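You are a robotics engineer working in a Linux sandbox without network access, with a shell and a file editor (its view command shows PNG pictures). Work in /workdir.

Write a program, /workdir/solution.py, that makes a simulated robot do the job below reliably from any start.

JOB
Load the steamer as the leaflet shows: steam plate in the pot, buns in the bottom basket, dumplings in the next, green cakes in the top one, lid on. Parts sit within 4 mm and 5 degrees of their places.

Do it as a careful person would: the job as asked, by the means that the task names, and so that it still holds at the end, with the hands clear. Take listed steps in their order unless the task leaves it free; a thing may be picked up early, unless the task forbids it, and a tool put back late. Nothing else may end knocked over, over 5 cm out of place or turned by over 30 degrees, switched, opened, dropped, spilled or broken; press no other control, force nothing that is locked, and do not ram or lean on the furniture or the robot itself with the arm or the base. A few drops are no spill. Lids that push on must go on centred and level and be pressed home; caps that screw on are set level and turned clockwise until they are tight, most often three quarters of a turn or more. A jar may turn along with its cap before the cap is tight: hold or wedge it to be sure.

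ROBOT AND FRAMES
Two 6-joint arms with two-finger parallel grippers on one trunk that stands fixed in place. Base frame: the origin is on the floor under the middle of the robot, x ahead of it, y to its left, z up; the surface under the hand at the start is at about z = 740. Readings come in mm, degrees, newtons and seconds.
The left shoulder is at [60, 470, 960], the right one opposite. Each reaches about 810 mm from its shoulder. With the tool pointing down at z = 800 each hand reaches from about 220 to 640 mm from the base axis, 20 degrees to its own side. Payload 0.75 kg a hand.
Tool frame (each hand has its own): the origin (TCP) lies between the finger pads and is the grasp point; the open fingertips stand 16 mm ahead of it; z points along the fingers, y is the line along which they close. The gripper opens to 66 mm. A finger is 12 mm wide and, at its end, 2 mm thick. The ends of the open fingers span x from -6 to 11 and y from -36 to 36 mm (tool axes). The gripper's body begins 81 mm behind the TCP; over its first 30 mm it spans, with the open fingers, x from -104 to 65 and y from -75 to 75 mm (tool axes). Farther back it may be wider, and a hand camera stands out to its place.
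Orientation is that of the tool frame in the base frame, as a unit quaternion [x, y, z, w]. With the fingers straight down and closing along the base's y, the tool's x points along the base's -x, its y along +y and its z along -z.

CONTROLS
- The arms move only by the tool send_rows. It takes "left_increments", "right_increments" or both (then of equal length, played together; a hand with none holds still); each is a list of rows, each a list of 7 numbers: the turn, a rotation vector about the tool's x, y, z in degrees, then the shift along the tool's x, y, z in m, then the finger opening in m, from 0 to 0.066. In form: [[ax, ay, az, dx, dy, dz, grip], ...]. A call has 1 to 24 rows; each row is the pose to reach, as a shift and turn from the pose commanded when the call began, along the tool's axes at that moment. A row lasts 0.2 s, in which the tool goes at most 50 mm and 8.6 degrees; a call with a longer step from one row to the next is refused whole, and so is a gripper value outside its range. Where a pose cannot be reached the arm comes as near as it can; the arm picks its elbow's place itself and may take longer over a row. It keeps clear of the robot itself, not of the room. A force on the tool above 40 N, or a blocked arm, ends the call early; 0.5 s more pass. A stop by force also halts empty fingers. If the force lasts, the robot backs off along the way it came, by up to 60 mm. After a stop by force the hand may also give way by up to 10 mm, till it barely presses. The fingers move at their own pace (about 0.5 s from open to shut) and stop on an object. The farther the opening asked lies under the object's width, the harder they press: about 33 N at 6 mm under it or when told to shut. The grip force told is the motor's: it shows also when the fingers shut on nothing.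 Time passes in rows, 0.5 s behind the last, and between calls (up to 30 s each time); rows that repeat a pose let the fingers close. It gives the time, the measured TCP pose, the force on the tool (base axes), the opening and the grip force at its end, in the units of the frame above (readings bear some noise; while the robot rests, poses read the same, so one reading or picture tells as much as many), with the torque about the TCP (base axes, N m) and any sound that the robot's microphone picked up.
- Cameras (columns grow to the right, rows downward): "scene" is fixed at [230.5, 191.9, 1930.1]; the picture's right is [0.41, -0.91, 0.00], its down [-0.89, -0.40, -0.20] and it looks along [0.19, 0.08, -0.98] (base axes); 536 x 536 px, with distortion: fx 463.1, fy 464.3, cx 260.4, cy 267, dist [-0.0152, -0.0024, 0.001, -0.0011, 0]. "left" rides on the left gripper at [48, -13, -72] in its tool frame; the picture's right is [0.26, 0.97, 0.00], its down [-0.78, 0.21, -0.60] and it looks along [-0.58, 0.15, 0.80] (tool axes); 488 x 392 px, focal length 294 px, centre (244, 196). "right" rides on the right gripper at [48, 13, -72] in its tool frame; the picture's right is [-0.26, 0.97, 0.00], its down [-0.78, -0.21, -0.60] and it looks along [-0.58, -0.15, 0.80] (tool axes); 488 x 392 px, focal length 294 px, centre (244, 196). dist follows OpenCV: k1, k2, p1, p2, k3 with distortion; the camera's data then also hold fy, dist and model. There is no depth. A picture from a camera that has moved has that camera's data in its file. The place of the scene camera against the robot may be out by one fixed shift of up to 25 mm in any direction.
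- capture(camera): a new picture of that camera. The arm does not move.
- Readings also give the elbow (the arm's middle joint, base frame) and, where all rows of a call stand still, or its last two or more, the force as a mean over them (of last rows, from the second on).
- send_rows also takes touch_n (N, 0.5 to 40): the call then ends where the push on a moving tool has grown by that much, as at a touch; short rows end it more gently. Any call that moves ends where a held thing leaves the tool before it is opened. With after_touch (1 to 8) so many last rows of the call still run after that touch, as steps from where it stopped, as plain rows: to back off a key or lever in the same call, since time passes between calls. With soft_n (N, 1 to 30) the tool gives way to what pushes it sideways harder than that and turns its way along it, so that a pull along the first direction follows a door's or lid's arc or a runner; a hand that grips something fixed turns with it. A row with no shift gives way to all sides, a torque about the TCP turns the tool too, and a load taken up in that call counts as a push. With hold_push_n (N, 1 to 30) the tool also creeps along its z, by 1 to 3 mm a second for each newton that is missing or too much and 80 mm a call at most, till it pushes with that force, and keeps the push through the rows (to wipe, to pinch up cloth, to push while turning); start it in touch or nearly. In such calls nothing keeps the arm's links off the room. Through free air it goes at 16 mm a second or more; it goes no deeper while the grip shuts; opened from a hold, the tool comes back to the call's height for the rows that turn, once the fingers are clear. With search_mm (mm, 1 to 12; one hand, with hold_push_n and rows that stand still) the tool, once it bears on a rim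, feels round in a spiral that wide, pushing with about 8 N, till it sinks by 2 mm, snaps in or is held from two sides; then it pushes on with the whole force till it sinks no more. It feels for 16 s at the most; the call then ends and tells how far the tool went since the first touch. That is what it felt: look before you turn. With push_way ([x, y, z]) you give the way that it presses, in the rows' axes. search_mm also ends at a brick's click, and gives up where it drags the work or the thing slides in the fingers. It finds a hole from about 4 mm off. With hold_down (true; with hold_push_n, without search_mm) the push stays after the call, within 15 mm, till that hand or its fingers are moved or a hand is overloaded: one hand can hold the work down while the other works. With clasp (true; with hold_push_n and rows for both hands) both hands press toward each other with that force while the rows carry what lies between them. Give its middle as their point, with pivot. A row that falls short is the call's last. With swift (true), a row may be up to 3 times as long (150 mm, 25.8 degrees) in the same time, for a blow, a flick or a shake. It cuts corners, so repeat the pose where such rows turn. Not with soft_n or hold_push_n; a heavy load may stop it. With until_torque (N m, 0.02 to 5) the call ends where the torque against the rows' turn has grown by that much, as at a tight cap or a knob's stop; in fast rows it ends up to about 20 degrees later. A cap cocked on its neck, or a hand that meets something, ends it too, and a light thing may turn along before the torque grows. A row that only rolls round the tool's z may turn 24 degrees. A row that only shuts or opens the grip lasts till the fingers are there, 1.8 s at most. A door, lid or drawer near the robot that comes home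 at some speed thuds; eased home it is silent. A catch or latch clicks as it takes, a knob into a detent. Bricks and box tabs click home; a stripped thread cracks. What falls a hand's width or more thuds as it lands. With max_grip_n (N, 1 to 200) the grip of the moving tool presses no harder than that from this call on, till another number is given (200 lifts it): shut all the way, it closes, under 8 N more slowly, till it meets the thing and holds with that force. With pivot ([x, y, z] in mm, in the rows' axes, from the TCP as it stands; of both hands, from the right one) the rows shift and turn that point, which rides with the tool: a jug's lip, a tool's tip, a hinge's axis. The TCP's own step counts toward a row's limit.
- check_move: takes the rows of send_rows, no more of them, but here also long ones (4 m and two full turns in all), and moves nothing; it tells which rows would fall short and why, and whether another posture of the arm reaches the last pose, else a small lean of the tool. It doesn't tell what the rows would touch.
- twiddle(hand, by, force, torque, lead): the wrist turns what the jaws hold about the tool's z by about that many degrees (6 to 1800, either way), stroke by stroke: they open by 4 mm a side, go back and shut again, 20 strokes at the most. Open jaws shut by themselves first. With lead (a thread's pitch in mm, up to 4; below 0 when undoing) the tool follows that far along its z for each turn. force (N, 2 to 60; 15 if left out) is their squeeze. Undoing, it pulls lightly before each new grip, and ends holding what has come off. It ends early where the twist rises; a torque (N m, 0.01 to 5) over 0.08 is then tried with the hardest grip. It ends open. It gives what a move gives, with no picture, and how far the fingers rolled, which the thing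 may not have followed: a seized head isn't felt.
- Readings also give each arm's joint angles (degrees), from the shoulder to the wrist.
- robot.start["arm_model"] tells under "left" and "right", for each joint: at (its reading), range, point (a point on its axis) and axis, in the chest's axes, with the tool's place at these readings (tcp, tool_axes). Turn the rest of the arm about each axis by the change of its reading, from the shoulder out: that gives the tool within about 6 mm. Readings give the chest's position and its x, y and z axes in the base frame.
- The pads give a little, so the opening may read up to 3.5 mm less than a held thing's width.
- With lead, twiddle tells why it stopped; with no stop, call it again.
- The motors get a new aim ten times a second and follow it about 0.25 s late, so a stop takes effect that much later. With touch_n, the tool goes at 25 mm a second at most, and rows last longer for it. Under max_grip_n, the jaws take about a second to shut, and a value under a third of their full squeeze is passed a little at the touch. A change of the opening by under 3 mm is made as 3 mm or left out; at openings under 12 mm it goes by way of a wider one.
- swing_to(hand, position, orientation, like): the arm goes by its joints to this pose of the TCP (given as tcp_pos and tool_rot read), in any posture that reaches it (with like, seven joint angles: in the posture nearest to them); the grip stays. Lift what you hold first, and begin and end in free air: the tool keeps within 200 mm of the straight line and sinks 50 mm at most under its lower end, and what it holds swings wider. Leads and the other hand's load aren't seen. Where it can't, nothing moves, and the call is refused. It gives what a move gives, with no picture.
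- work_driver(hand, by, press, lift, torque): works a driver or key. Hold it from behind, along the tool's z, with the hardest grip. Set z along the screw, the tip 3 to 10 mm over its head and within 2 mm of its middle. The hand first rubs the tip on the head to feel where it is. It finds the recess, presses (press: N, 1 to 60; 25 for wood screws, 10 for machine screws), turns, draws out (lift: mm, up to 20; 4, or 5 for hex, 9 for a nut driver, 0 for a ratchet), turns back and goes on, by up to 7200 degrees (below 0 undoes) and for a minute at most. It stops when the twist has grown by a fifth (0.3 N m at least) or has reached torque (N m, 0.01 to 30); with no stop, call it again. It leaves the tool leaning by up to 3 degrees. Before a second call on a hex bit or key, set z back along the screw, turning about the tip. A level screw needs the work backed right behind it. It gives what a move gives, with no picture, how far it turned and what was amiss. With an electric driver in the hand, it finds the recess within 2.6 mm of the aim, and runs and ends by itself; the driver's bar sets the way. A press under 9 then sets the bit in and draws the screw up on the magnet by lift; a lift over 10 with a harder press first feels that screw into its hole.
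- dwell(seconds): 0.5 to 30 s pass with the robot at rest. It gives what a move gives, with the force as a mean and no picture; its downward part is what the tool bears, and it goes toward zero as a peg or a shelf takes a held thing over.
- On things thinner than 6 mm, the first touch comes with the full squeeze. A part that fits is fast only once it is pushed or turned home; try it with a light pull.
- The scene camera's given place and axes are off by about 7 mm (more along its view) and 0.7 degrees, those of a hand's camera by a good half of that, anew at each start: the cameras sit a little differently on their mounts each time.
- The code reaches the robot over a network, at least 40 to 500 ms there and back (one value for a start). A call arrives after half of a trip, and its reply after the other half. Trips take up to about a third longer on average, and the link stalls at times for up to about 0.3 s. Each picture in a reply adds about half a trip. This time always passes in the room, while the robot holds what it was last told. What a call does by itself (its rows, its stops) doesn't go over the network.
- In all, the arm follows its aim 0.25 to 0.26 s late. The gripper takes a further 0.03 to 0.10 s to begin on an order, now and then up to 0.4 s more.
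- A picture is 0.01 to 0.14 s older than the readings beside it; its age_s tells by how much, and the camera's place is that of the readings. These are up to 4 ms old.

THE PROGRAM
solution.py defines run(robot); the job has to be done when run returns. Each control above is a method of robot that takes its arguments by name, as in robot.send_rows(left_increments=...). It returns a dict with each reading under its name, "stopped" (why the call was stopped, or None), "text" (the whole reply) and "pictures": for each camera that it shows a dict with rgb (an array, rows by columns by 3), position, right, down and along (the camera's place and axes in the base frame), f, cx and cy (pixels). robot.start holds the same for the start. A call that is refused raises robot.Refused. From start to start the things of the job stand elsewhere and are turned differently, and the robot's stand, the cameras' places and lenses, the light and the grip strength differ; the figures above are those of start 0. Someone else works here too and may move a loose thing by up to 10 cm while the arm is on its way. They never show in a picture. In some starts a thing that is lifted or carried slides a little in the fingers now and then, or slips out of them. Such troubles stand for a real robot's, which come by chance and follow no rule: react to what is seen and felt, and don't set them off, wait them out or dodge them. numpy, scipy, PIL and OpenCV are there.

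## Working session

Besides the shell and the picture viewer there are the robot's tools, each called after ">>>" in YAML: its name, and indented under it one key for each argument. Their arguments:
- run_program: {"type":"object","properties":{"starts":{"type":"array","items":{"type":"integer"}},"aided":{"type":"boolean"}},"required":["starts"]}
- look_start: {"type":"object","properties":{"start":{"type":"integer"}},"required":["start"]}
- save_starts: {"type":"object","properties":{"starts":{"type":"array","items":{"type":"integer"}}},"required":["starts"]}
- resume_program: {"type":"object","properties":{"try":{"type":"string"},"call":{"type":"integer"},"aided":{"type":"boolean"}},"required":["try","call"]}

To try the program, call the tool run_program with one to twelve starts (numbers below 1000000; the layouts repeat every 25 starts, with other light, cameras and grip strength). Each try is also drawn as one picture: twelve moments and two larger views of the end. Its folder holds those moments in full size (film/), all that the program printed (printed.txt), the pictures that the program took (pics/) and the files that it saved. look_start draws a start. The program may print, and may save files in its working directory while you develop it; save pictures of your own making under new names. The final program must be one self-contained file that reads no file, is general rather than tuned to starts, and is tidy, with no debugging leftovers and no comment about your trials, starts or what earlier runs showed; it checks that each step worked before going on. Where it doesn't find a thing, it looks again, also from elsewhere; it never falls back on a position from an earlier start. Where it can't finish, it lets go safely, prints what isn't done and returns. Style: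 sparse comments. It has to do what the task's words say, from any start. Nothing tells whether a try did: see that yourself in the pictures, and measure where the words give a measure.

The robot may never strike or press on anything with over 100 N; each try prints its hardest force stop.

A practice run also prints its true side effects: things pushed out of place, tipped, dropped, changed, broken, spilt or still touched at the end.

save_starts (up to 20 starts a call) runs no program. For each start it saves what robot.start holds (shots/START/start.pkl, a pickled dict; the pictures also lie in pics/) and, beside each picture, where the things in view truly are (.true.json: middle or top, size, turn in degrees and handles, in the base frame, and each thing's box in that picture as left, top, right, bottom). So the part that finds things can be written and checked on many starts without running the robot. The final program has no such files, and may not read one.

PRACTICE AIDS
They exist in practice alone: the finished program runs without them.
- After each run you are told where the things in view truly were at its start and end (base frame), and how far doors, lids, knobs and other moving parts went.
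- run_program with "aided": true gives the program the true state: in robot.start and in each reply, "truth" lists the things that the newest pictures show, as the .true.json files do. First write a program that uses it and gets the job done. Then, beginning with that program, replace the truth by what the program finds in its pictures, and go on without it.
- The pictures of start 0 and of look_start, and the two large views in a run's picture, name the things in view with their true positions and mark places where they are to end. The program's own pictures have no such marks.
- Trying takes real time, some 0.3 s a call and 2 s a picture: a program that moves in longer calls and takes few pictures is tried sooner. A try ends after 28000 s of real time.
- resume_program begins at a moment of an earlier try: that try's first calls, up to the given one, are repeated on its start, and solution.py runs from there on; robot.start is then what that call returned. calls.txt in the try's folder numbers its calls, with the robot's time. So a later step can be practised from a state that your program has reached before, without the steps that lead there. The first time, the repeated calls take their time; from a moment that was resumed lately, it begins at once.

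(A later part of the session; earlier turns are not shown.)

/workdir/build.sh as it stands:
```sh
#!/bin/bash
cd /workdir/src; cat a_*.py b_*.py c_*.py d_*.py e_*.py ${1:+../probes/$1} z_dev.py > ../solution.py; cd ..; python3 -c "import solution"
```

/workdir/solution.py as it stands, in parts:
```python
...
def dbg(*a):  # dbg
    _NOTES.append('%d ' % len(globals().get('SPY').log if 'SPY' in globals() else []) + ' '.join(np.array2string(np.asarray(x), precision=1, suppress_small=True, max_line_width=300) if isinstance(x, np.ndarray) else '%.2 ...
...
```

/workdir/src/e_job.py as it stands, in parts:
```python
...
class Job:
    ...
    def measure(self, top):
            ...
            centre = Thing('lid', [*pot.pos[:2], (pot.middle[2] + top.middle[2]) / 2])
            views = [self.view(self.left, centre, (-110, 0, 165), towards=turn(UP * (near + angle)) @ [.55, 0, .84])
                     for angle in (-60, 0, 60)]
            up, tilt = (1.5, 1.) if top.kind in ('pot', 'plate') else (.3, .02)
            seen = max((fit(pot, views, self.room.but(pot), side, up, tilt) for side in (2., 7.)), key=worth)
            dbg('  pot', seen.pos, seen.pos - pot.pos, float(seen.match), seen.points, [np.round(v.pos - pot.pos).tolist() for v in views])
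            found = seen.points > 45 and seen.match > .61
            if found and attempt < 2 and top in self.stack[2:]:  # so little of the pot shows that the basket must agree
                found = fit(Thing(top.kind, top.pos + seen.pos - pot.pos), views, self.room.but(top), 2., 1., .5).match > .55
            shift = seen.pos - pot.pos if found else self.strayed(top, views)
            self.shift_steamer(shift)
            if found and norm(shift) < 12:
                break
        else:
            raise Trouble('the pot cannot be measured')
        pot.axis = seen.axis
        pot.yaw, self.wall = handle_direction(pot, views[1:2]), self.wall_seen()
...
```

```bash
cd /workdir; sed -i 's/2., 1., .5).match > .55/2., 1., .5).match > .6/' src/e_job.py; cat src/a_kin.py src/b_vis.py; (STRESS=1 timeout 500 python3 mock.py 6 1 .004 2>&1 | tail -12 | cut -c1-200)
```

```text
"""Loads the steamer: plate, three baskets with their food, lid.

Each arm calibrates itself from its hand camera, things are found by fitting their
outlines, the left arm does the stacking and the right arm passes it what is out of reach.
Lengths are in mm, joint angles in radians, other angles in degrees.
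"""
import functools
import itertools

import cv2
import numpy as np
from scipy.linalg import block_diag
from scipy.ndimage import map_coordinates, maximum_filter
from scipy.optimize import least_squares
from scipy.signal import fftconvolve
from scipy.spatial.transform import Rotation as Rot

UP = np.array([0., 0., 1.])
TABLE = 740.
BOARD = 8.
OPEN = 66.
SIDE = {'left': 1, 'right': -1}
UPPER_ARM, FOREARM, HAND = np.array([59.55, 0., 300.]), 300., 199.75
Q_MIN = np.radians([-120, -100, 29, -135, 12, -165])
Q_MAX = np.radians([120, 67, 168, 135, 120, 165])
FOCAL, CENTRE, SIZE = 293.9, np.array([243.5, 195.5]), (488, 392)
CAM_POS = {'left': np.array([48.2, -13.4, -72.]), 'right': np.array([48., 13.4, -72.2])}
CAM_ROT = {'left': Rot.from_rotvec([-31.19, -24., 72.47], degrees=True).as_matrix(),
           'right': Rot.from_rotvec([-25.68, -33.41, 100.8], degrees=True).as_matrix()}


_NOTES = []  # dbg
def dbg(*a):  # dbg
    _NOTES.append('%d ' % len(globals().get('SPY').log if 'SPY' in globals() else []) + ' '.join(np.array2string(np.asarray(x), precision=1, suppress_small=True, max_line_width=300) if isinstance(x, np.ndarray) else '%.2f' % x if isinstance(x, float) else str(x) for x in a))  # dbg
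class Trouble(Exception):
    """A step did not work out."""


class Slip(Trouble):
    """The load has left the fingers."""


# ---------------------------------------------------------------- kinematics

def norm(v):
    return np.linalg.norm(v, axis=-1)


def unit(v):
    return v / (norm(v)[..., None] + 1e-12)


def turn(rotvec):
    return Rot.from_rotvec(rotvec, degrees=True).as_matrix()


def about(axis, angle):
    """Rotation matrices about coordinate axis 0, 1 or 2, in radians."""
    i, j = (axis + 1) % 3, (axis + 2) % 3
    m = np.zeros(np.shape(angle) + (3, 3))
    m[..., axis, axis] = 1
    m[..., i, i] = m[..., j, j] = np.cos(angle)
    m[..., j, i] = np.sin(angle)
    m[..., i, j] = -m[..., j, i]
    return m


def tool(yaw, lean=0., roll=0.):
    """Fingers down, tipped towards `yaw` by `lean` and sideways by `roll`."""
    return (about(2, np.radians(yaw)) @ about(0, np.radians(roll))
            @ about(1, np.pi - np.radians(lean)))


def circle(n):
    a = np.arange(n) * 2 * np.pi / n
    return np.c_[np.cos(a), np.sin(a), np.zeros(n)]


def shoulder(hand):
    return np.array([60., 470. * SIDE[hand], 960.])


def links(hand, q):
    """Elbow, wrist and tool orientation."""
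    upper = about(2, q[..., 0]) @ about(1, q[..., 1])
    fore = upper @ about(1, q[..., 2])
    elbow = shoulder(hand) + upper @ UPPER_ARM
    rot = fore @ about(2, q[..., 3]) @ about(1, q[..., 4]) @ about(2, q[..., 5])
    return elbow, elbow + fore[..., 2] * FOREARM, rot


def forward(hand, q):
    _, wrist, rot = links(hand, q)
    return wrist + rot[..., 2] * HAND, rot


def inverse(hand, pos, rot):
    w = pos - rot[..., 2] * HAND - shoulder(hand)
    upper, bend = norm(UPPER_ARM), np.arctan2(UPPER_ARM[0], UPPER_ARM[2])
    e = np.arccos(np.clip((norm(w) ** 2 - upper ** 2 - FOREARM ** 2) / (2 * upper * FOREARM), -1, 1))
    q1 = np.arctan2(w[..., 1], w[..., 0])
    q2 = (np.arctan2(norm(w[..., :2]), w[..., 2]) - bend
          - np.arctan2(FOREARM * np.sin(e), upper + FOREARM * np.cos(e)))
    m = np.swapaxes(about(2, q1) @ about(1, q2 + e + bend), -1, -2) @ rot
    return np.stack([q1, q2, e + bend, np.arctan2(m[..., 1, 2], m[..., 0, 2]),
                     np.arccos(np.clip(m[..., 2, 2], -1, 1)),
                     np.arctan2(m[..., 2, 1], -m[..., 2, 0])], -1)


def in_range(q, slack=0.):
    return ((q > Q_MIN - slack) & (q < Q_MAX + slack)).all(-1)


# ---------------------------------------------------------------- pictures

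# One finger as the hand camera sees it, y counted outward from its pad.
FINGER_OUTLINE = np.array([[-19.8, 5., -34.], [-1.8, -.1, 16.4], [8.5, .1, 16.8], [16.3, 19.3, -24.]])
FINGER_HULL = np.vstack([FINGER_OUTLINE, [[-29, 6, -56], [-27, 28, -56], [22, 30, -46], [23, 3, -46]]])


def fingers(points, width):
    return [(points + [0, width / 2, 0]) * [1, side, 1] for side in (1, -1)]


def project(points, pos, axes):
    v = (points - pos) @ axes
    return v[..., :2] / np.maximum(v[..., 2:], 1e-3) * FOCAL + CENTRE


def sample(image, px, border=cv2.BORDER_CONSTANT):
    grid = np.clip(px, -9, 999).astype(np.float32).reshape(len(px), -1, 2)
    return cv2.remap(image, grid, None, cv2.INTER_LINEAR, borderMode=border).reshape(px.shape[:-1] + image.shape[2:])


def ramp(x, zero, one):
    return np.clip((x - zero) / (one - zero), 0, 1)


class View:
    def __init__(self, arm, picture):
        self.arm, self.rgb, self.width = arm, picture['rgb'], arm.width
        axes = Rot.from_matrix(np.transpose([picture[k] for k in ('right', 'down', 'along')]))
        rot = axes.as_matrix() @ CAM_ROT[arm.hand].T
        self.q = inverse(arm.hand, picture['position'] - rot @ CAM_POS[arm.hand], rot)
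        self.update()

    def update(self):
        self.pos, self.axes = self.arm.camera(self.q)
        self.image = cv2.GaussianBlur(self.rgb.astype(np.float32), (0, 0), .7) / self.arm.grey.astype(np.float32)
        self.free = self.arm.unhidden(self.width)
        self.maps = {}

    def project(self, points):
        return project(points, self.pos, self.axes)

    def colour(self, name):
        """How much each pixel looks like the named material, from 0 to 1."""
        if name not in self.maps:
            red, green, blue = np.moveaxis(cv2.GaussianBlur(self.image, (0, 0), .6) + .02, 2, 0)
            self.maps = dict(list(self.maps.items())[-1:])
            self.maps[name] = COLOURS[name](np.log(red / green), np.log(blue / green), green).astype(np.float32)
        return self.maps[name]


def filling(u, v, light):
    return ramp(u, .18, .28) * ramp(u, .95, .85) * ramp(v + 1.6 * u, -.08, .1) * ramp(v, -.03, -.1) * ramp(light, .25, .35)


COLOURS = {
    'bun': lambda u, v, light: (np.interp(u - v, [-.25, -.1, 0, .07, .3, .5], [0, .45, .45, 1, 1, 0])
                                * ramp(u, -.12, -.06) * ramp(light, .3, .5)),
    'dumpling': lambda u, v, light: np.maximum(filling(u, v, light),
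                                               ramp(-v - 2.3 * u, .08, .25) * ramp(u, -.02, .06) * ramp(v, -.3, -.45)),
    'filling': filling,
    'cake': lambda u, v, light: ramp(u, -.05, -.15) * ramp(v, -.15, -.3),
    'bamboo': lambda u, v, light: ramp(u, .07, .13) * ramp(u, .65, .5) * ramp(v + 1.5 * u, .05, -.05),
    'wood': lambda u, v, light: ramp(u, .33, .45) * ramp(v, -.15, -.3) * ramp(light, .75, .55),
    'red': lambda u, v, light: ramp(u, .55, .75) * ramp(v, -.45, -.3),
    'blue': lambda u, v, light: ramp(u, -.15, -.28) * ramp(v, .08, .18),
    'black': lambda u, v, light: ramp(light, .6, .4) * ramp(abs(u) + abs(v), .45, .3),
}


# ---------------------------------------------------------------- self-calibration

def finger_distance(views):
    """Signed pixel distance from the fingers, which are dark in every picture."""
    light = np.percentile([v.rgb.max(2) for v in views], 80, axis=0).astype(np.uint8)
    dark = (light < .55 * np.percentile(light, 70)).astype(np.uint8)
    blobs = cv2.findContours(cv2.morphologyEx(dark, cv2.MORPH_OPEN, np.ones((3, 3))), cv2.RETR_EXTERNAL, cv2.CHAIN_APPROX_SIMPLE)[0]
    filled = np.zeros_like(dark)
    for blob in blobs:
        if cv2.contourArea(blob) > 3000:
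            cv2.fillConvexPoly(filled, cv2.convexHull(blob), 1)
    filled |= dark & cv2.dilate(filled, np.ones((5, 5)))
    return (cv2.distanceTransform(1 - filled, cv2.DIST_L2, 0) - cv2.distanceTransform(filled, cv2.DIST_L2, 0)
            + filled - .5)


def triangulate(origin_a, ray_a, origin_b, ray_b):
    a, b, base = unit(ray_a), unit(ray_b), origin_b - origin_a
    c, on_a, on_b = (a * b).sum(1), (a * base).sum(1), (b * base).sum(1)
    t = (on_a - c * on_b) / (1 - c * c + 1e-9)
    point = origin_a + a * t[:, None]
    return point, t, norm(point - origin_b - b * (c * t - on_b)[:, None])


def match_features(views, mask, slack):
    """Rows of: first view, second view, the feature's ray in each."""
    sift, found, rows = cv2.SIFT_create(contrastThreshold=.012, enable_precise_upscale=True), {}, []
    for i, view in enumerate(views):
        keys, codes = sift.detectAndCompute(cv2.cvtColor(view.rgb, cv2.COLOR_RGB2GRAY), mask)
        if len(keys) > 10:
            rays = np.c_[(np.array([k.pt for k in keys]) - CENTRE) / FOCAL, np.ones(len(keys))]
            found[i] = rays, np.sqrt(codes / codes.sum(1, keepdims=True))
    for i, j in itertools.combinations(found, 2):
        near = cv2.BFMatcher().knnMatch(found[i][1], found[j][1], k=2)
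        near = sorted((a.distance / b.distance, a.queryIdx, a.trainIdx) for a, b in near if a.distance < .8 * b.distance)
        near = sorted({m[2]: m for m in near[::-1]}.values())
        a, b = found[i][0][[m[1] for m in near]], found[j][0][[m[2] for m in near]]
        point, depth, miss = triangulate(views[i].pos, a @ views[i].axes.T, views[j].pos, b @ views[j].axes.T)
        keep = (miss < slack * depth) & (depth > 60) & (abs(point[:, 2] - TABLE - 130) < 230)
        a, b = a[keep], b[keep]
        if len(a) >= 10:
            fits = cv2.findEssentialMat(a[:, :2].copy(), b[:, :2].copy(), np.eye(3), cv2.USAC_MAGSAC, .999, 1 / FOCAL)[1]
            if fits is not None and fits.sum() >= 9:
                rows.append(np.c_[np.tile([i, j], (len(a), 1)), a, b][fits[:, 0] > 0][:60])
    return np.vstack(rows + [np.zeros((0, 8))])


def calibrate(arm, views):
    """Fits the joints' offsets and the camera's mount.

    Returns the places of the features seen and the doubt left in the wrist's angles.
    """
    distance = finger_distance(views)
    outline = np.vstack([np.linspace(p, q, 9)[1:-1] for p, q in zip(FINGER_OUTLINE, FINGER_OUTLINE[1:])])
    outline = np.vstack(fingers(outline, OPEN))
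    spread = np.r_[.01, .5, .5, [3] * 3, [4] * 3, [.5] * 3]
    readings = np.array([v.q for v in views])

    def rays(rows):
        pos, axes = arm.camera(readings)
        i, j = rows[:, :2].T.astype(int)
        return pos[i], np.einsum('nij,nj->ni', axes[i], rows[:, 2:5]), pos[j], np.einsum('nij,nj->ni', axes[j], rows[:, 5:])

    def errors(cal, rows):
        arm.cal = cal
        here, a, there, b = rays(rows)
        u, v = np.cross(there - here, b), np.cross(there - here, a)
        px = project(outline, *arm.mount())
        edge = map_coordinates(distance, px.T[::-1], order=1, mode='nearest') * (abs(px - CENTRE) < CENTRE).all(1)
        return np.r_[FOCAL * (a * u).sum(1) / np.hypot(norm(u), norm(v)), .7 * edge, .7 * cal / spread]

    arm.cal = np.zeros(12)
    for slack, scales in ((.17, (20, 8, 3, 1)), (.04, (3, 1, .5))):
        for view in views:
            view.update()
        rows = match_features(views, (distance > 6).astype(np.uint8), slack)
        for scale in scales:
            best = least_squares(errors, arm.cal, args=(rows,), loss='cauchy', f_scale=scale, x_scale=spread, max_nfev=30)
            arm.cal = best.x
    doubt = np.sqrt(np.diag(np.linalg.inv(best.jac.T @ best.jac + np.diag(.1 / spread ** 2))))[3:6].max()
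    points, depth, miss = triangulate(*rays(rows))
    true = miss < .005 * depth
    return points[true], doubt if true.sum() > .6 * len(rows) + 30 else np.inf


def table_grey(views):
    table = np.mgrid[330:730:8, -400:600:8, 0:1].reshape(3, -1).T + UP * TABLE
    seen = np.vstack([sample(v.rgb, px)[sample(v.free, px) > .9] for v in views for px in [v.project(table)]]) + 1.
    return np.median(seen[np.ptp(np.log(seen), axis=1) < .25], axis=0)
laid bun 180; laid dumpling 90; shifts {0, 4} twist 2
   (slip plate -> [426.  47. 759.] tilt 0)
trying again: the plate slipped out of the fingers
trying again: the pot had been moved
   (slip basket -> [551. 415. 766.] tilt 0)
trying again: the basket slipped out of the fingers
trying again: the pot had been moved
   (slip bun -> [390. 173. 764.] tilt 180)
trying again: a bun had gone from its place
STOPPED the buns could not be laid in their places
6 left ['buns', 'middle basket', 'dumplings', 'top basket', 'cakes', 'lid'] calls 563 transfers 12 worst puts [3.89, 3.93, 4.3] 134s
```

```bash
cd /workdir; grep -v '  plan\|refit' tmp/mock_6.txt | tail -32 | cut -c1-140; grep -n 'def detect' -A1 mock.py | cut -c150-400; sed -n 1,30p mock.py | cut -c1-220
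```

```text
0 SEATED basket [-1.2  0.8  0. ] pot [-1.2  0.8] 0.42 0.00 0
0   lean 0.00 0.00 [ 5.7  8.7  7.1 10.   8.7 11.5 11.2 13.6 13.7 15.6]
0 TRANSFER left bun [338.3 179.  748.1] [585.2 208.9 844. ] 0.00
0 grasped bun 48.50 [-0. -0. -0.]
0   load [-0. -0. -0.] axis [ 0. -0. -0.] match 0.80 200 48.50
0 INJECT [ 0. 84.  0.]
0   put 3.89
0   wall [  0. -84.   0.]
0 failed: the pot had been moved
0 SEARCH bun [337.5 179.3 748. ]
0 found [336.8 180.  764.5] 0.00 0.80 200
0 examined [336.8 180.  764.5] 0.00 0.80 200
0   pot [546.8 198.3 740.5] [0. 0. 0.] 0.80 200 [[-13.0, 158.0, 342.0], [-144.0, 67.0, 342.0], [-130.0, -91.0, 342.0]]
0   wall [0. 0. 0.]
0   handle -30.00 [-0.4 -0.2]
0   basket [0. 0. 0.] 0.80 200
0 SEATED basket [-1.2  0.8  0. ] pot [-1.2  0.8] 0.42 0.00 4
0   lean 0.00 0.00 [ 5.7  8.7  7.1 10.   8.7 11.5 11.2 13.6 13.7 15.6]
0 TRANSFER left bun [336.8 180.  748. ] [585.2 208.9 844. ] 0.00
0 grasped bun 48.50 [-0.  0. -0.]
0   load [ 0. -0. -0.] axis [-0.  0.  0.] match 0.80 200 48.50
0   put 4.30
0 failed: the bun slipped out of the fingers
0 SEARCH bun [387.7 159.2 748. ]
0 STOCK bun 1 left
0 STOCK bun 1 right
0   basket [0. 0. 0.] 0.80 200
0 SEATED basket [-1.2  0.8  0. ] pot [-1.2  0.8] 0.42 0.00 4
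0 STOCK bun 1 left
0 STOCK bun 1 right
0 STOCK bun 1 left
0 STOCK bun 1 right

] < 790 or abs(o.middle[2] - np.array(levels) - 15).min() < 20)][:most]
"""Kinematic stand-in for the simulator, to exercise the job's logic. usage: mock.py start [seed slip]"""
import sys, dev
from dev import *
start = sys.argv[1]; seed = int(sys.argv[2]) if len(sys.argv) > 2 else 0; SLIP = float(sys.argv[3]) if len(sys.argv) > 3 else 0
rng = np.random.default_rng(seed)
things, board, leaflet, extent, first = pickle.load(open('tmp/map_%s.pkl' % start, 'rb'))
def make():
    out = []
    for k, p, a, y in things: t = Thing(k, p, a); t.yaw = y; out.append(t)
    return out
W = Room(); W.things, W.board, W.leaflet = make(), board, leaflet
W.things[0].yaw = -30. if start != '13' else -3.
def fall(t, random=False):
    m = t.middle; tilt = t.tilt
    if t.kind in FOOD:
        if random: tilt = rng.choice([0, 90, 180] if t.kind != 'bun' else [0, 180]); t.axis = circle(36)[rng.integers(36)]; m = m + rng.normal(size=3) * 15
        side = unit(t.axis * [1, 1, 0])
        lim = {'bun': (70, 70), 'dumpling': (35, 140), 'cake': (50, 125)}[t.kind]
        t.axis = UP if tilt < lim[0] else -UP if tilt >= lim[1] else side
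    else: t.axis = UP
    z = W.level(m)
    for o in W.things:
        d = norm((o.pos - m)[:2])
        if o is not t and o.kind not in FOOD and d < o.shape.radius and o.pos[2] < m[2]:
            z = max(z, o.pos[2] + (SEAT.get((t.kind, o.kind), 0) if t.kind not in FOOD else {'basket': 12, 'lid': 24}.get(o.kind, 3)))
    t.pos = m - t.axis * t.shape.height / 2
    t.pos = t.pos + UP * (z - t.put(t.shape.dome if t.kind in FOOD else t.shape.skin)[:, 2].min())
class Robot:
    class Refused(Exception): pass
    start = first; calls = 0; worst = 0
```

```bash
cd /workdir; cat > final.py <<'E'
import glob,re,sys
src=''.join(open(f).read() for f in sorted(glob.glob('/workdir/src/[a-e]_*.py')))
lines=[l for l in src.split('\n') if 'dbg(' not in l and '# dbg' not in l]
out='\n'.join(lines)
compile(out,'solution.py','exec')
open(sys.argv[1] if len(sys.argv)>1 else '/workdir/solution.py','w').write(out)
print(len(lines),'lines; longest',max(map(len,lines)))
E
python3 final.py tmp/final_check.py; python3 -m pyflakes tmp/final_check.py 2>&1 | head; awk 'length>125{print FILENAME":"FNR": "length}' tmp/final_check.py | tr '\n' ' '; (STRESS=1 timeout 560 python3 mock.py 6 2 .003 2>&1 | tail -12 | cut -c1-200) & (STRESS=1 timeout 560 python3 mock.py 1 5 .003 2>&1 | tail -12 | cut -c1-200); wait
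```

```text
1750 lines; longest 133
python3.13: No module named pyflakes
tmp/final_check.py:187: 132 tmp/final_check.py:507: 133 tmp/final_check.py:814: 132 tmp/final_check.py:1248: 128 tmp/final_check.py:1290: 128    (slip bun -> [382. 243. 764.] tilt 0)
trying again: the bun slipped out of the fingers
   (slip bun -> [354. 254. 764.] tilt 0)
trying again: the bun slipped out of the fingers
   (slip dumpling -> [276. 130. 766.] tilt 90)
trying again: the dumpling slipped out of the fingers
   (slip dumpling -> [276. 184. 763.] tilt 0)
trying again: the dumpling slipped out of the fingers
trying again: the pot had been moved
   (slip cake -> [ 332. -284.  750.] tilt 0)
trying again: the cake slipped out of the fingers
1 left [] calls 988 transfers 39 worst puts [15.16, 16.9, 20.21] 515s
   (hand gap -6.6 at [598. 179. 912.])
   (hand gap -6.6 at [598. 179. 912.])
   (hand gap -6.6 at [598. 179. 912.])
   (hand gap -5.9 at [598. 179. 912.])
   (hand gap -5.9 at [598. 179. 912.])
   (hand gap -5.9 at [598. 179. 912.])
   (hand gap -5.9 at [598. 179. 912.])
   (hand gap -5.9 at [598. 179. 912.])
   (hand gap -5.9 at [598. 179. 912.])
   (hand gap -5.9 at [598. 179. 917.])
   (hand gap -5.9 at [598. 179. 927.])
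   (slip dumpling -> [403.  -3. 763.] tilt 180)
```

```bash
cd /workdir; ./build.sh; cp -r src tmp/src_022; grep -c 'stress' solution.py
```

```text
0
```

>>> run_program:
  starts: [60,61,62,63,64,65,66,67,68,69,70,71]
  aided: false

```text
start 60: the program ran to its end; ended at 2360 s after 985 calls; force stops 0; side effects: none; picture: runs/022_start60/film.png
truly, at the start (base frame, mm): steamer pot middle [615.0, 150.0, 788.0], turned -30.0 degrees; steam plate middle [664.0, -364.0, 751.0], turned -10.0 degrees; bamboo steamer basket middle [652.0, 376.0, 766.0], turned -99.0 degrees; frozen white bun middle [392.0, 29.0, 764.0], turned -170.0 degrees; frozen white bun middle [457.0, 188.0, 764.0], turned -54.0 degrees; frozen white bun middle [344.0, 103.0, 764.0], turned 161.0 degrees; frozen white bun middle [456.0, 109.0, 764.0], turned 20.0 degrees; bamboo steamer basket middle [557.0, 608.0, 766.0], turned 122.0 degrees; frozen yellow dumpling middle [444.0, -81.0, 764.0], turned 71.0 degrees; frozen yellow dumpling middle [351.0, -36.0, 764.0], turned 14.0 degrees; frozen yellow dumpling middle [485.0, -25.0, 764.0], turned -8.0 degrees; frozen yellow dumpling middle [367.0, -359.0, 756.0], turned 67.0 degrees; frozen yellow dumpling middle [374.0, -102.0, 764.0], turned 57.0 degrees; bamboo steamer basket middle [416.0, 382.0, 766.0], turned -3.0 degrees; frozen green rice cake middle [484.0, -224.0, 758.0], turned 111.0 degrees; frozen green rice cake middle [578.0, -221.0, 750.0], turned -113.0 degrees
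truly, at the end (base frame, mm): steamer pot middle [589.0, 185.0, 788.0], turned -30.0 degrees; bamboo steamer basket middle [589.0, 185.0, 856.0], turned -30.0 degrees; bamboo steamer basket middle [588.0, 185.0, 946.0], turned 150.0 degrees; bamboo steamer basket middle [589.0, 184.0, 901.0], turned -31.0 degrees; bamboo steamer lid middle [589.0, 183.0, 988.0], turned 25.0 degrees
trying again: the cake slipped out of the fingers
the steamer is loaded
calls 986 real 3240 cpu 317

start 61: the program ran to its end; ended at 1975 s after 769 calls; force stops 0; side effects: none; picture: runs/022_start61/film.png
truly, at the start (base frame, mm): steamer pot middle [565.0, 250.0, 788.0], turned -30.0 degrees; steam plate middle [633.0, -165.0, 751.0], turned 174.0 degrees; bamboo steamer basket middle [570.0, 455.0, 766.0], turned -90.0 degrees; frozen white bun middle [274.0, 278.0, 761.0], turned 38.0 degrees; frozen white bun middle [402.0, 277.0, 764.0], turned -51.0 degrees; frozen white bun middle [327.0, 195.0, 764.0], turned -14.0 degrees; frozen white bun middle [405.0, 198.0, 764.0], turned 23.0 degrees; bamboo steamer basket middle [544.0, 650.0, 766.0], turned -84.0 degrees; frozen yellow dumpling middle [330.0, 124.0, 764.0], turned -88.0 degrees; frozen yellow dumpling middle [408.0, 127.0, 764.0], turned -51.0 degrees; frozen yellow dumpling middle [333.0, 53.0, 764.0], turned -14.0 degrees; frozen yellow dumpling middle [454.0, -182.0, 764.0], turned 10.0 degrees; frozen yellow dumpling middle [310.0, -12.0, 764.0], turned -150.0 degrees; bamboo steamer basket middle [375.0, 445.0, 766.0], turned -40.0 degrees; frozen green rice cake middle [413.0, -15.0, 758.0], turned -88.0 degrees; frozen green rice cake middle [278.0, -90.0, 750.0], turned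 143.0 degrees
truly, at the end (base frame, mm): steamer pot middle [565.0, 250.0, 788.0], turned -30.0 degrees; bamboo steamer basket middle [564.0, 249.0, 856.0], turned -32.0 degrees; bamboo steamer basket middle [564.0, 249.0, 946.0], turned 151.0 degrees; bamboo steamer basket middle [564.0, 249.0, 901.0], turned -30.0 degrees; bamboo steamer lid middle [565.0, 249.0, 988.0], turned -78.0 degrees
trying again: the bun had been moved
the steamer is loaded
calls 770 real 2930 cpu 256

start 62: the program ran to its end; ended at 1717 s after 729 calls; force stops 0; side effects: none; picture: runs/022_start62/film.png
truly, at the start (base frame, mm): steamer pot middle [515.0, 250.0, 788.0], turned -30.0 degrees; steam plate middle [582.0, -225.0, 751.0], turned 110.0 degrees; bamboo steamer basket middle [541.0, 463.0, 766.0], turned -89.0 degrees; frozen white bun middle [284.0, 271.0, 764.0], turned -90.0 degrees; frozen white bun middle [362.0, 271.0, 764.0], turned -53.0 degrees; frozen white bun middle [252.0, 194.0, 764.0], turned 113.0 degrees; frozen white bun middle [362.0, 192.0, 764.0], turned 21.0 degrees; bamboo steamer basket middle [537.0, 690.0, 766.0], turned 14.0 degrees; frozen yellow dumpling middle [284.0, 121.0, 764.0], turned -90.0 degrees; frozen yellow dumpling middle [362.0, 121.0, 764.0], turned -53.0 degrees; frozen yellow dumpling middle [236.0, 35.0, 761.0], turned 12.0 degrees; frozen yellow dumpling middle [327.0, -170.0, 764.0], turned 49.0 degrees; frozen yellow dumpling middle [358.0, -103.0, 764.0], turned 175.0 degrees; bamboo steamer basket middle [325.0, 445.0, 766.0], turned -40.0 degrees; frozen green rice cake middle [362.0, -291.0, 750.0], turned 126.0 degrees; frozen green rice cake middle [408.0, -178.0, 756.0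], turned 28.0 degrees
truly, at the end (base frame, mm): steamer pot middle [515.0, 250.0, 788.0], turned -30.0 degrees; bamboo steamer basket middle [514.0, 250.0, 856.0], turned -31.0 degrees; bamboo steamer basket middle [514.0, 249.0, 946.0], turned -30.0 degrees; bamboo steamer basket middle [515.0, 250.0, 901.0], turned -31.0 degrees; bamboo steamer lid middle [516.0, 249.0, 988.0], turned -119.0 degrees
the steamer is loaded
calls 730 real 2695 cpu 240

start 63: the program ran to its end; ended at 1555 s after 693 calls; force stops 0; side effects: none; picture: runs/022_start63/film.png
truly, at the start (base frame, mm): steamer pot middle [627.0, 270.0, 788.0], turned 177.0 degrees; steam plate middle [668.0, -127.0, 751.0], turned 177.0 degrees; bamboo steamer basket middle [641.0, 496.0, 766.0], turned 91.0 degrees; frozen white bun middle [378.0, 277.0, 764.0], turned -90.0 degrees; frozen white bun middle [456.0, 278.0, 764.0], turned -53.0 degrees; frozen white bun middle [378.0, 198.0, 764.0], turned -16.0 degrees; frozen white bun middle [456.0, 199.0, 764.0], turned 21.0 degrees; bamboo steamer basket middle [480.0, 713.0, 766.0], turned -79.0 degrees; frozen yellow dumpling middle [379.0, 127.0, 764.0], turned -90.0 degrees; frozen yellow dumpling middle [457.0, 128.0, 764.0], turned -53.0 degrees; frozen yellow dumpling middle [330.0, 68.0, 761.0], turned 103.0 degrees; frozen yellow dumpling middle [457.0, 57.0, 764.0], turned 21.0 degrees; frozen yellow dumpling middle [557.0, -303.0, 756.0], turned -127.0 degrees; bamboo steamer basket middle [425.0, 486.0, 766.0], turned 8.0 degrees; frozen green rice cake middle [480.0, -8.0, 758.0], turned 102.0 degrees; frozen green rice cake middle [372.0, -10.0, 758.0], turned -31.0 degrees
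truly, at the end (base frame, mm): steamer pot middle [592.0, 288.0, 788.0], turned 177.0 degrees; bamboo steamer basket middle [592.0, 288.0, 856.0], turned -2.0 degrees; bamboo steamer basket middle [594.0, 287.0, 946.0], turned 178.0 degrees; bamboo steamer basket middle [592.0, 288.0, 901.0], turned -3.0 degrees; bamboo steamer lid middle [593.0, 287.0, 988.0], turned -56.0 degrees
the steamer is loaded
calls 694 real 2449 cpu 227

start 64: the program ran to its end; ended at 1942 s after 820 calls; force stops 0; side effects: none; picture: runs/022_start64/film.png
truly, at the start (base frame, mm): steamer pot middle [515.0, 200.0, 788.0], turned -30.0 degrees; steam plate middle [729.0, -216.0, 751.0], turned 70.0 degrees; bamboo steamer basket middle [524.0, 422.0, 766.0], turned -93.0 degrees; frozen white bun middle [358.0, 15.0, 764.0], turned 82.0 degrees; frozen white bun middle [362.0, 221.0, 764.0], turned -53.0 degrees; frozen white bun middle [284.0, 142.0, 764.0], turned -16.0 degrees; frozen white bun middle [362.0, 142.0, 764.0], turned 21.0 degrees; bamboo steamer basket middle [450.0, 636.0, 766.0], turned -8.0 degrees; frozen yellow dumpling middle [230.0, -8.0, 760.0], turned -105.0 degrees; frozen yellow dumpling middle [394.0, -127.0, 764.0], turned 72.0 degrees; frozen yellow dumpling middle [467.0, -357.0, 756.0], turned 91.0 degrees; frozen yellow dumpling middle [560.0, -203.0, 756.0], turned -150.0 degrees; frozen yellow dumpling middle [276.0, 52.0, 764.0], turned 83.0 degrees; bamboo steamer basket middle [325.0, 395.0, 766.0], turned -40.0 degrees; frozen green rice cake middle [527.0, -290.0, 750.0], turned -54.0 degrees; frozen green rice cake middle [284.0, -142.0, 758.0], turned -53.0 degrees
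truly, at the end (base frame, mm): steamer pot middle [515.0, 200.0, 788.0], turned -30.0 degrees; bamboo steamer basket middle [514.0, 201.0, 856.0], turned 150.0 degrees; bamboo steamer basket middle [517.0, 200.0, 946.0], turned -29.0 degrees; bamboo steamer basket middle [515.0, 200.0, 901.0], turned -30.0 degrees; bamboo steamer lid middle [516.0, 199.0, 988.0], turned -80.0 degrees
the steamer is loaded
calls 821 real 2896 cpu 264

start 65: the program ran to its end; ended at 1916 s after 898 calls; force stops 0; side effects: none; picture: runs/022_start65/film.png
truly, at the start (base frame, mm): steamer pot middle [565.0, 300.0, 788.0], turned -30.0 degrees; steam plate middle [643.0, -177.0, 751.0], turned -118.0 degrees; bamboo steamer basket middle [666.0, 528.0, 766.0], turned -92.0 degrees; frozen white bun middle [308.0, 329.0, 764.0], turned -45.0 degrees; frozen white bun middle [412.0, 321.0, 764.0], turned -53.0 degrees; frozen white bun middle [334.0, 242.0, 764.0], turned -16.0 degrees; frozen white bun middle [412.0, 242.0, 764.0], turned 21.0 degrees; bamboo steamer basket middle [405.0, 731.0, 766.0], turned -82.0 degrees; frozen yellow dumpling middle [324.0, 104.0, 764.0], turned 177.0 degrees; frozen yellow dumpling middle [314.0, -8.0, 764.0], turned -141.0 degrees; frozen yellow dumpling middle [364.0, -81.0, 764.0], turned -88.0 degrees; frozen yellow dumpling middle [521.0, -39.0, 756.0], turned -95.0 degrees; frozen yellow dumpling middle [443.0, -29.0, 764.0], turned -119.0 degrees; bamboo steamer basket middle [425.0, 491.0, 766.0], turned -13.0 degrees; frozen green rice cake middle [507.0, -104.0, 750.0], turned 113.0 degrees; frozen green rice cake middle [465.0, -251.0, 750.0], turned 81.0 degrees
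truly, at the end (base frame, mm): steamer pot middle [565.0, 300.0, 788.0], turned -30.0 degrees; bamboo steamer basket middle [565.0, 299.0, 901.0], turned -29.0 degrees; bamboo steamer basket middle [563.0, 299.0, 946.0], turned 150.0 degrees; bamboo steamer basket middle [564.0, 300.0, 856.0], turned -30.0 degrees; bamboo steamer lid middle [565.0, 299.0, 988.0], turned -70.0 degrees
trying again: the plate had been moved
the steamer is loaded
calls 899 real 2979 cpu 299

start 66: the program ran to its end; ended at 2286 s after 897 calls; force stops 0; side effects: none; picture: runs/022_start66/film.png
truly, at the start (base frame, mm): steamer pot middle [565.0, 100.0, 788.0], turned -30.0 degrees; steam plate middle [659.0, -308.0, 751.0], turned 22.0 degrees; bamboo steamer basket middle [628.0, 335.0, 766.0], turned -86.0 degrees; frozen white bun middle [326.0, 127.0, 764.0], turned 135.0 degrees; frozen white bun middle [412.0, 121.0, 764.0], turned -53.0 degrees; frozen white bun middle [284.0, 34.0, 761.0], turned 1.0 degrees; frozen white bun middle [412.0, 42.0, 764.0], turned 21.0 degrees; bamboo steamer basket middle [617.0, 591.0, 766.0], turned 20.0 degrees; frozen yellow dumpling middle [316.0, -27.0, 764.0], turned -51.0 degrees; frozen yellow dumpling middle [412.0, -29.0, 764.0], turned -53.0 degrees; frozen yellow dumpling middle [334.0, -100.0, 764.0], turned -16.0 degrees; frozen yellow dumpling middle [412.0, -100.0, 764.0], turned 21.0 degrees; frozen yellow dumpling middle [334.0, -171.0, 764.0], turned 58.0 degrees; bamboo steamer basket middle [401.0, 332.0, 766.0], turned -46.0 degrees; frozen green rice cake middle [330.0, -426.0, 750.0], turned -17.0 degrees; frozen green rice cake middle [494.0, -259.0, 750.0], turned 62.0 degrees
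truly, at the end (base frame, mm): steamer pot middle [542.0, 135.0, 788.0], turned -31.0 degrees; bamboo steamer basket middle [542.0, 134.0, 856.0], turned -32.0 degrees; bamboo steamer basket middle [541.0, 133.0, 946.0], turned -32.0 degrees; bamboo steamer basket middle [542.0, 135.0, 901.0], turned -32.0 degrees; bamboo steamer lid middle [542.0, 133.0, 988.0], turned -55.0 degrees
trying again: the dumpling had been moved
trying again: the cake slipped out of the fingers
the steamer is loaded
calls 898 real 3095 cpu 290

start 67: the program ran to its end; ended at 2399 s after 1078 calls; force stops 0; side effects: none; picture: runs/022_start67/film.png
truly, at the start (base frame, mm): steamer pot middle [565.0, 100.0, 788.0], turned -29.0 degrees; steam plate middle [624.0, -277.0, 751.0], turned -96.0 degrees; bamboo steamer basket middle [589.0, 316.0, 766.0], turned -98.0 degrees; frozen white bun middle [334.0, 121.0, 764.0], turned -90.0 degrees; frozen white bun middle [412.0, 121.0, 764.0], turned -53.0 degrees; frozen white bun middle [334.0, 42.0, 764.0], turned -16.0 degrees; frozen white bun middle [412.0, 42.0, 764.0], turned 21.0 degrees; bamboo steamer basket middle [556.0, 558.0, 766.0], turned -22.0 degrees; frozen yellow dumpling middle [305.0, -34.0, 764.0], turned -124.0 degrees; frozen yellow dumpling middle [412.0, -29.0, 764.0], turned -53.0 degrees; frozen yellow dumpling middle [334.0, -100.0, 764.0], turned -16.0 degrees; frozen yellow dumpling middle [479.0, -402.0, 756.0], turned -70.0 degrees; frozen yellow dumpling middle [442.0, -101.0, 764.0], turned -91.0 degrees; bamboo steamer basket middle [375.0, 295.0, 766.0], turned -40.0 degrees; frozen green rice cake middle [391.0, -209.0, 758.0], turned -180.0 degrees; frozen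 green rice cake middle [301.0, -351.0, 758.0], turned 102.0 degrees
truly, at the end (base frame, mm): steamer pot middle [541.0, 138.0, 788.0], turned -29.0 degrees; bamboo steamer basket middle [540.0, 139.0, 856.0], turned 150.0 degrees; bamboo steamer basket middle [542.0, 138.0, 946.0], turned -30.0 degrees; bamboo steamer basket middle [542.0, 139.0, 901.0], turned -30.0 degrees; bamboo steamer lid middle [541.0, 138.0, 988.0], turned -41.0 degrees
trying again: the basket had been moved
trying again: the bun slipped out of the fingers
trying again: the cake slipped out of the fingers
the steamer is loaded
calls 1079 real 3481 cpu 377

start 68: the program ran to its end; ended at 1172 s after 462 calls; force stops 0; side effects: none; picture: runs/022_start68/film.png
truly, at the start (base frame, mm): steamer pot middle [565.0, 150.0, 788.0], turned -30.0 degrees; steam plate middle [719.0, -254.0, 751.0], turned -109.0 degrees; bamboo steamer basket middle [590.0, 374.0, 766.0], turned -85.0 degrees; frozen white bun middle [334.0, 171.0, 764.0], turned -90.0 degrees; frozen white bun middle [412.0, 171.0, 764.0], turned -53.0 degrees; frozen white bun middle [290.0, 91.0, 762.0], turned -113.0 degrees; frozen white bun middle [384.0, 39.0, 764.0], turned 91.0 degrees; bamboo steamer basket middle [510.0, 589.0, 766.0], turned 161.0 degrees; frozen yellow dumpling middle [271.0, -36.0, 756.0], turned 102.0 degrees; frozen yellow dumpling middle [282.0, -198.0, 760.0], turned 28.0 degrees; frozen yellow dumpling middle [353.0, -254.0, 764.0], turned 125.0 degrees; frozen yellow dumpling middle [417.0, -65.0, 764.0], turned -177.0 degrees; frozen yellow dumpling middle [301.0, -135.0, 764.0], turned -64.0 degrees; bamboo steamer basket middle [375.0, 345.0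, 766.0], turned -40.0 degrees; frozen green rice cake middle [438.0, -125.0, 758.0], turned 57.0 degrees; frozen green rice cake middle [286.0, -272.0, 755.0], turned -134.0 degrees
truly, at the end (base frame, mm): steamer pot middle [542.0, 186.0, 788.0], turned -31.0 degrees; steam plate middle [542.0, 186.0, 825.0], turned -108.0 degrees; bamboo steamer basket middle [542.0, 186.0, 856.0], turned -31.0 degrees; frozen white bun middle [583.0, 196.0, 860.0], turned -119.0 degrees; frozen white bun middle [412.0, 171.0, 764.0], turned -53.0 degrees; frozen white bun middle [340.0, -68.0, 764.0], turned 96.0 degrees; bamboo steamer basket middle [510.0, 589.0, 766.0], turned 161.0 degrees; frozen yellow dumpling middle [271.0, -36.0, 756.0], turned 102.0 degrees; frozen yellow dumpling middle [282.0, -198.0, 760.0], turned 28.0 degrees; frozen yellow dumpling middle [353.0, -254.0, 764.0], turned 125.0 degrees; frozen yellow dumpling middle [417.0, -65.0, 764.0], turned -177.0 degrees; frozen yellow dumpling middle [301.0, -135.0, 764.0], turned -64.0 degrees; bamboo steamer basket middle [375.0, 345.0, 766.0], turned -40.0 degrees; frozen green rice cake middle [438.0, -125.0, 758.0], turned 57.0 degrees; frozen green rice cake middle [286.0, -272.0, 755.0], turned -134.0 degrees; frozen green rice cake middle [412.0, -192.0, 758.0], turned -16.0 degrees
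trying again: a bun had gone from its place
stopped: the buns could not be laid in their places
not done: buns, middle basket, dumplings, top basket, cakes, lid
calls 463 real 2043 cpu 186

start 69: the program ran to its end; ended at 1686 s after 795 calls; force stops 0; side effects: none; picture: runs/022_start69/film.png
truly, at the start (base frame, mm): steamer pot middle [515.0, 200.0, 788.0], turned -30.0 degrees; steam plate middle [624.0, -256.0, 751.0], turned -166.0 degrees; bamboo steamer basket middle [520.0, 405.0, 766.0], turned -90.0 degrees; frozen white bun middle [284.0, 221.0, 764.0], turned -90.0 degrees; frozen white bun middle [362.0, 221.0, 764.0], turned -53.0 degrees; frozen white bun middle [251.0, 141.0, 764.0], turned -155.0 degrees; frozen white bun middle [362.0, 142.0, 764.0], turned 21.0 degrees; bamboo steamer basket middle [387.0, 654.0, 766.0], turned -52.0 degrees; frozen yellow dumpling middle [284.0, 71.0, 764.0], turned -90.0 degrees; frozen yellow dumpling middle [343.0, 49.0, 764.0], turned -71.0 degrees; frozen yellow dumpling middle [269.0, -34.0, 764.0], turned -23.0 degrees; frozen yellow dumpling middle [411.0, -217.0, 761.0], turned 75.0 degrees; frozen yellow dumpling middle [379.0, -92.0, 764.0], turned -80.0 degrees; bamboo steamer basket middle [325.0, 395.0, 766.0], turned -40.0 degrees; frozen green rice cake middle [391.0, -31.0, 758.0], turned -116.0 degrees; frozen green rice cake middle [470.0, -282.0, 750.0], turned -156.0 degrees
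truly, at the end (base frame, mm): steamer pot middle [515.0, 200.0, 788.0], turned -30.0 degrees; bamboo steamer basket middle [515.0, 198.0, 856.0], turned -31.0 degrees; bamboo steamer basket middle [515.0, 199.0, 946.0], turned -32.0 degrees; bamboo steamer basket middle [514.0, 200.0, 901.0], turned -30.0 degrees; bamboo steamer lid middle [516.0, 199.0, 988.0], turned -52.0 degrees
trying again: the plate had been moved
trying again: the bun slipped out of the fingers
the steamer is loaded
calls 796 real 2627 cpu 264

start 70: the program ran to its end; ended at 1752 s after 809 calls; force stops 0; side effects: none; picture: runs/022_start70/film.png
truly, at the start (base frame, mm): steamer pot middle [515.0, 150.0, 788.0], turned -30.0 degrees; steam plate middle [574.0, -311.0, 751.0], turned 150.0 degrees; bamboo steamer basket middle [570.0, 392.0, 766.0], turned -78.0 degrees; frozen white bun middle [284.0, 171.0, 764.0], turned -90.0 degrees; frozen white bun middle [362.0, 171.0, 764.0], turned -53.0 degrees; frozen white bun middle [249.0, 100.0, 764.0], turned -7.0 degrees; frozen white bun middle [362.0, 92.0, 764.0], turned 21.0 degrees; bamboo steamer basket middle [462.0, 636.0, 766.0], turned 114.0 degrees; frozen yellow dumpling middle [284.0, 21.0, 764.0], turned -90.0 degrees; frozen yellow dumpling middle [362.0, 21.0, 764.0], turned -53.0 degrees; frozen yellow dumpling middle [438.0, -325.0, 756.0], turned 90.0 degrees; frozen yellow dumpling middle [362.0, -50.0, 764.0], turned 21.0 degrees; frozen yellow dumpling middle [236.0, -40.0, 761.0], turned 157.0 degrees; bamboo steamer basket middle [334.0, 351.0, 766.0], turned -39.0 degrees; frozen green rice cake middle [417.0, -239.0, 753.0], turned -93.0 degrees; frozen green rice cake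 middle [436.0, -430.0, 750.0], turned -175.0 degrees
truly, at the end (base frame, mm): steamer pot middle [515.0, 150.0, 788.0], turned -30.0 degrees; bamboo steamer basket middle [516.0, 150.0, 856.0], turned -29.0 degrees; bamboo steamer basket middle [515.0, 151.0, 946.0], turned -29.0 degrees; bamboo steamer basket middle [516.0, 150.0, 901.0], turned -31.0 degrees; bamboo steamer lid middle [514.0, 151.0, 988.0], turned -48.0 degrees
trying again: the grasp missed the cake
the steamer is loaded
calls 810 real 2707 cpu 242

start 71: the program ran to its end; ended at 1659 s after 775 calls; force stops 0; side effects: none; picture: runs/022_start71/film.png
truly, at the start (base frame, mm): steamer pot middle [515.0, 200.0, 788.0], turned -30.0 degrees; steam plate middle [550.0, -188.0, 751.0], turned -89.0 degrees; bamboo steamer basket middle [520.0, 405.0, 766.0], turned -90.0 degrees; frozen white bun middle [284.0, 221.0, 764.0], turned -90.0 degrees; frozen white bun middle [362.0, 221.0, 764.0], turned -53.0 degrees; frozen white bun middle [284.0, 142.0, 764.0], turned -16.0 degrees; frozen white bun middle [362.0, 142.0, 764.0], turned 21.0 degrees; bamboo steamer basket middle [465.0, 700.0, 766.0], turned 174.0 degrees; frozen yellow dumpling middle [284.0, 71.0, 764.0], turned -90.0 degrees; frozen yellow dumpling middle [251.0, 18.0, 764.0], turned 0.0 degrees; frozen yellow dumpling middle [325.0, -36.0, 764.0], turned -51.0 degrees; frozen yellow dumpling middle [271.0, -124.0, 764.0], turned 56.0 degrees; frozen yellow dumpling middle [258.0, -57.0, 764.0], turned -90.0 degrees; bamboo steamer basket middle [325.0, 395.0, 766.0], turned -40.0 degrees; frozen green rice cake middle [296.0, -244.0, 758.0], turned -93.0 degrees; frozen green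 rice cake middle [467.0, -328.0, 750.0], turned -14.0 degrees
truly, at the end (base frame, mm): steamer pot middle [515.0, 200.0, 788.0], turned -30.0 degrees; bamboo steamer basket middle [516.0, 200.0, 856.0], turned -30.0 degrees; bamboo steamer basket middle [513.0, 200.0, 946.0], turned 148.0 degrees; bamboo steamer basket middle [516.0, 200.0, 901.0], turned -31.0 degrees; bamboo steamer lid middle [515.0, 200.0, 988.0], turned -80.0 degrees
trying again: the bun had been moved
the steamer is loaded
calls 776 real 2616 cpu 265
```

```bash
cd /workdir; grep -v '   follow\|   route\|  lean\|  lies\|  put\|^69 thing [cd]' runs/022_start68/notes.txt | grep 'bun\|STOCK\|TRANSFER\|failed\|found\|examined\|  load\|down' | cut -c1-125 | tail -48
```

```text
121 TRANSFER right plate [ 724.4 -241.5  740.5] [402.  48. 748.] 0.00
134   load [ 0.   0.3 -1. ] axis [ 0.  -0.1 -0. ] match 0.69 77 17.00
137   load [ 0.3  0.2 -0.8] axis [-0.1 -0.1  0.1] match 0.77 78 17.00
139   down [-1.2  0.9 -0.5] 0.30
141 TRANSFER left plate [402.  48. 748.] [541.8 195.1 815.2] 0.00
146   refit bun [292.4  95.6 763.5] [-1.4 -0.9 -0.6] tilt 2.73 match 0.49 35
146   refit bun [343.4 -61.6 765.2] [ 1.4 -1.6  0.7] tilt 0.24 match 0.79 48
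155   load [-0.2  0.5  0. ] axis [ 0.3 -0.1  0. ] match 0.77 94 17.00
158   load [-0.2  0.2  0.1] axis [ 0.4 -0.4  0. ] match 0.71 92 17.00
162   down [0.  0.2 0.2] 0.11
171 TRANSFER left basket [587.  383.3 741. ] [541.7 194.9 831.3] 0.00
182   load [-4.5 -0.  -0. ] axis [0.  0.2 0. ] match 0.79 58 10.90
186   load [-4.2 -0.2  0.4] axis [-0.2  0.   0. ] match 0.77 59 10.90
188   load [-4.2 -0.5  0.1] axis [ 0.1  0.  -0. ] match 0.74 59 10.90
193   down [0.5 0.1 0.1] 0.25
203   plan left bun grasp 6 yaw 20.00 cost 3.36 8.49
203 TRANSFER left bun [334.7 177.4 748.1] [581.4 205.4 844.9] 0.00
203   plan left bun grasp 6 yaw 20.00 cost 3.36 8.49
205   refit bun [333.6 177.6 766.2] [-0.9  0.1  1.6] tilt 0.95 match 0.88 48
205   refit bun [410.8 178.5 766. ] [-1.1 -0.1  0.4] tilt 3.50 match 0.75 48
205   refit bun [293.6  96.8 763.9] [1.2 1.1 0.4] tilt 2.79 match 0.76 26
205   plan left bun grasp 7 yaw 40.00 cost 3.71 8.13
207   refit bun [333.6 177.1 764.9] [-0.1 -0.5 -1.3] tilt 3.57 match 0.70 96
207   refit bun [411.4 178.4 765.9] [ 0.6 -0.1 -0.1] tilt 3.33 match 0.68 24
211 grasped bun 49.00 [ 0.1 -0.4 -0.7]
213   load [-0.1  0.1 -0.2] axis [ 0.1  0.  -0. ] match 0.54 36 49.00
216   load [ 0.1 -0.1  0. ] axis [-0.2 -0.1  0.1] match 0.47 38 49.00
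218   load [ 0.1 -0.3 -0.2] axis [ 0. -0. -0.] match 0.66 37 49.00
219   down [-0.1 -0.2  0.4] 0.32
225   refit bun [582.  205.7 861.8] [0.4 0.1 0.5] tilt 0.19 match 0.82 96
225   plan left bun grasp 4 yaw 0.00 cost 1.69 8.94
225 TRANSFER left bun [294.3  96.4 747.4] [552.2 155.3 845. ] 0.00
225   plan left bun grasp 4 yaw 0.00 cost 1.69 8.94
227   refit bun [293.8  96.7 764.4] [ 0.2 -0.1  0.5] tilt 2.84 match 0.82 48
227   refit bun [411.1 177.5 766.1] [-0.3 -1.   0.2] tilt 3.32 match 0.76 48
227   plan left bun grasp 4 yaw 240.00 cost 1.63 8.87
230   refit bun [293.8  96.6 764.2] [ 0.  -0.1 -0.1] tilt 3.65 match 0.65 96
234 grasped bun 47.30 [-1.1  0.8 -0.3]
235 failed: the bun slipped out of the fingers
237 SEARCH bun [295.   95.6 740. ]
247 STOCK bun 1 left
284 STOCK bun 1 right
322   refit bun [581.9 205.5 862.2] [-0.2 -0.1  0.5] tilt 0.14 match 0.80 96
322 STOCK bun 1 left
359 STOCK bun 1 right
392 STOCK bun 1 left
429 STOCK bun 1 right
<run_path>.Trouble: the buns could not be laid in their places
```

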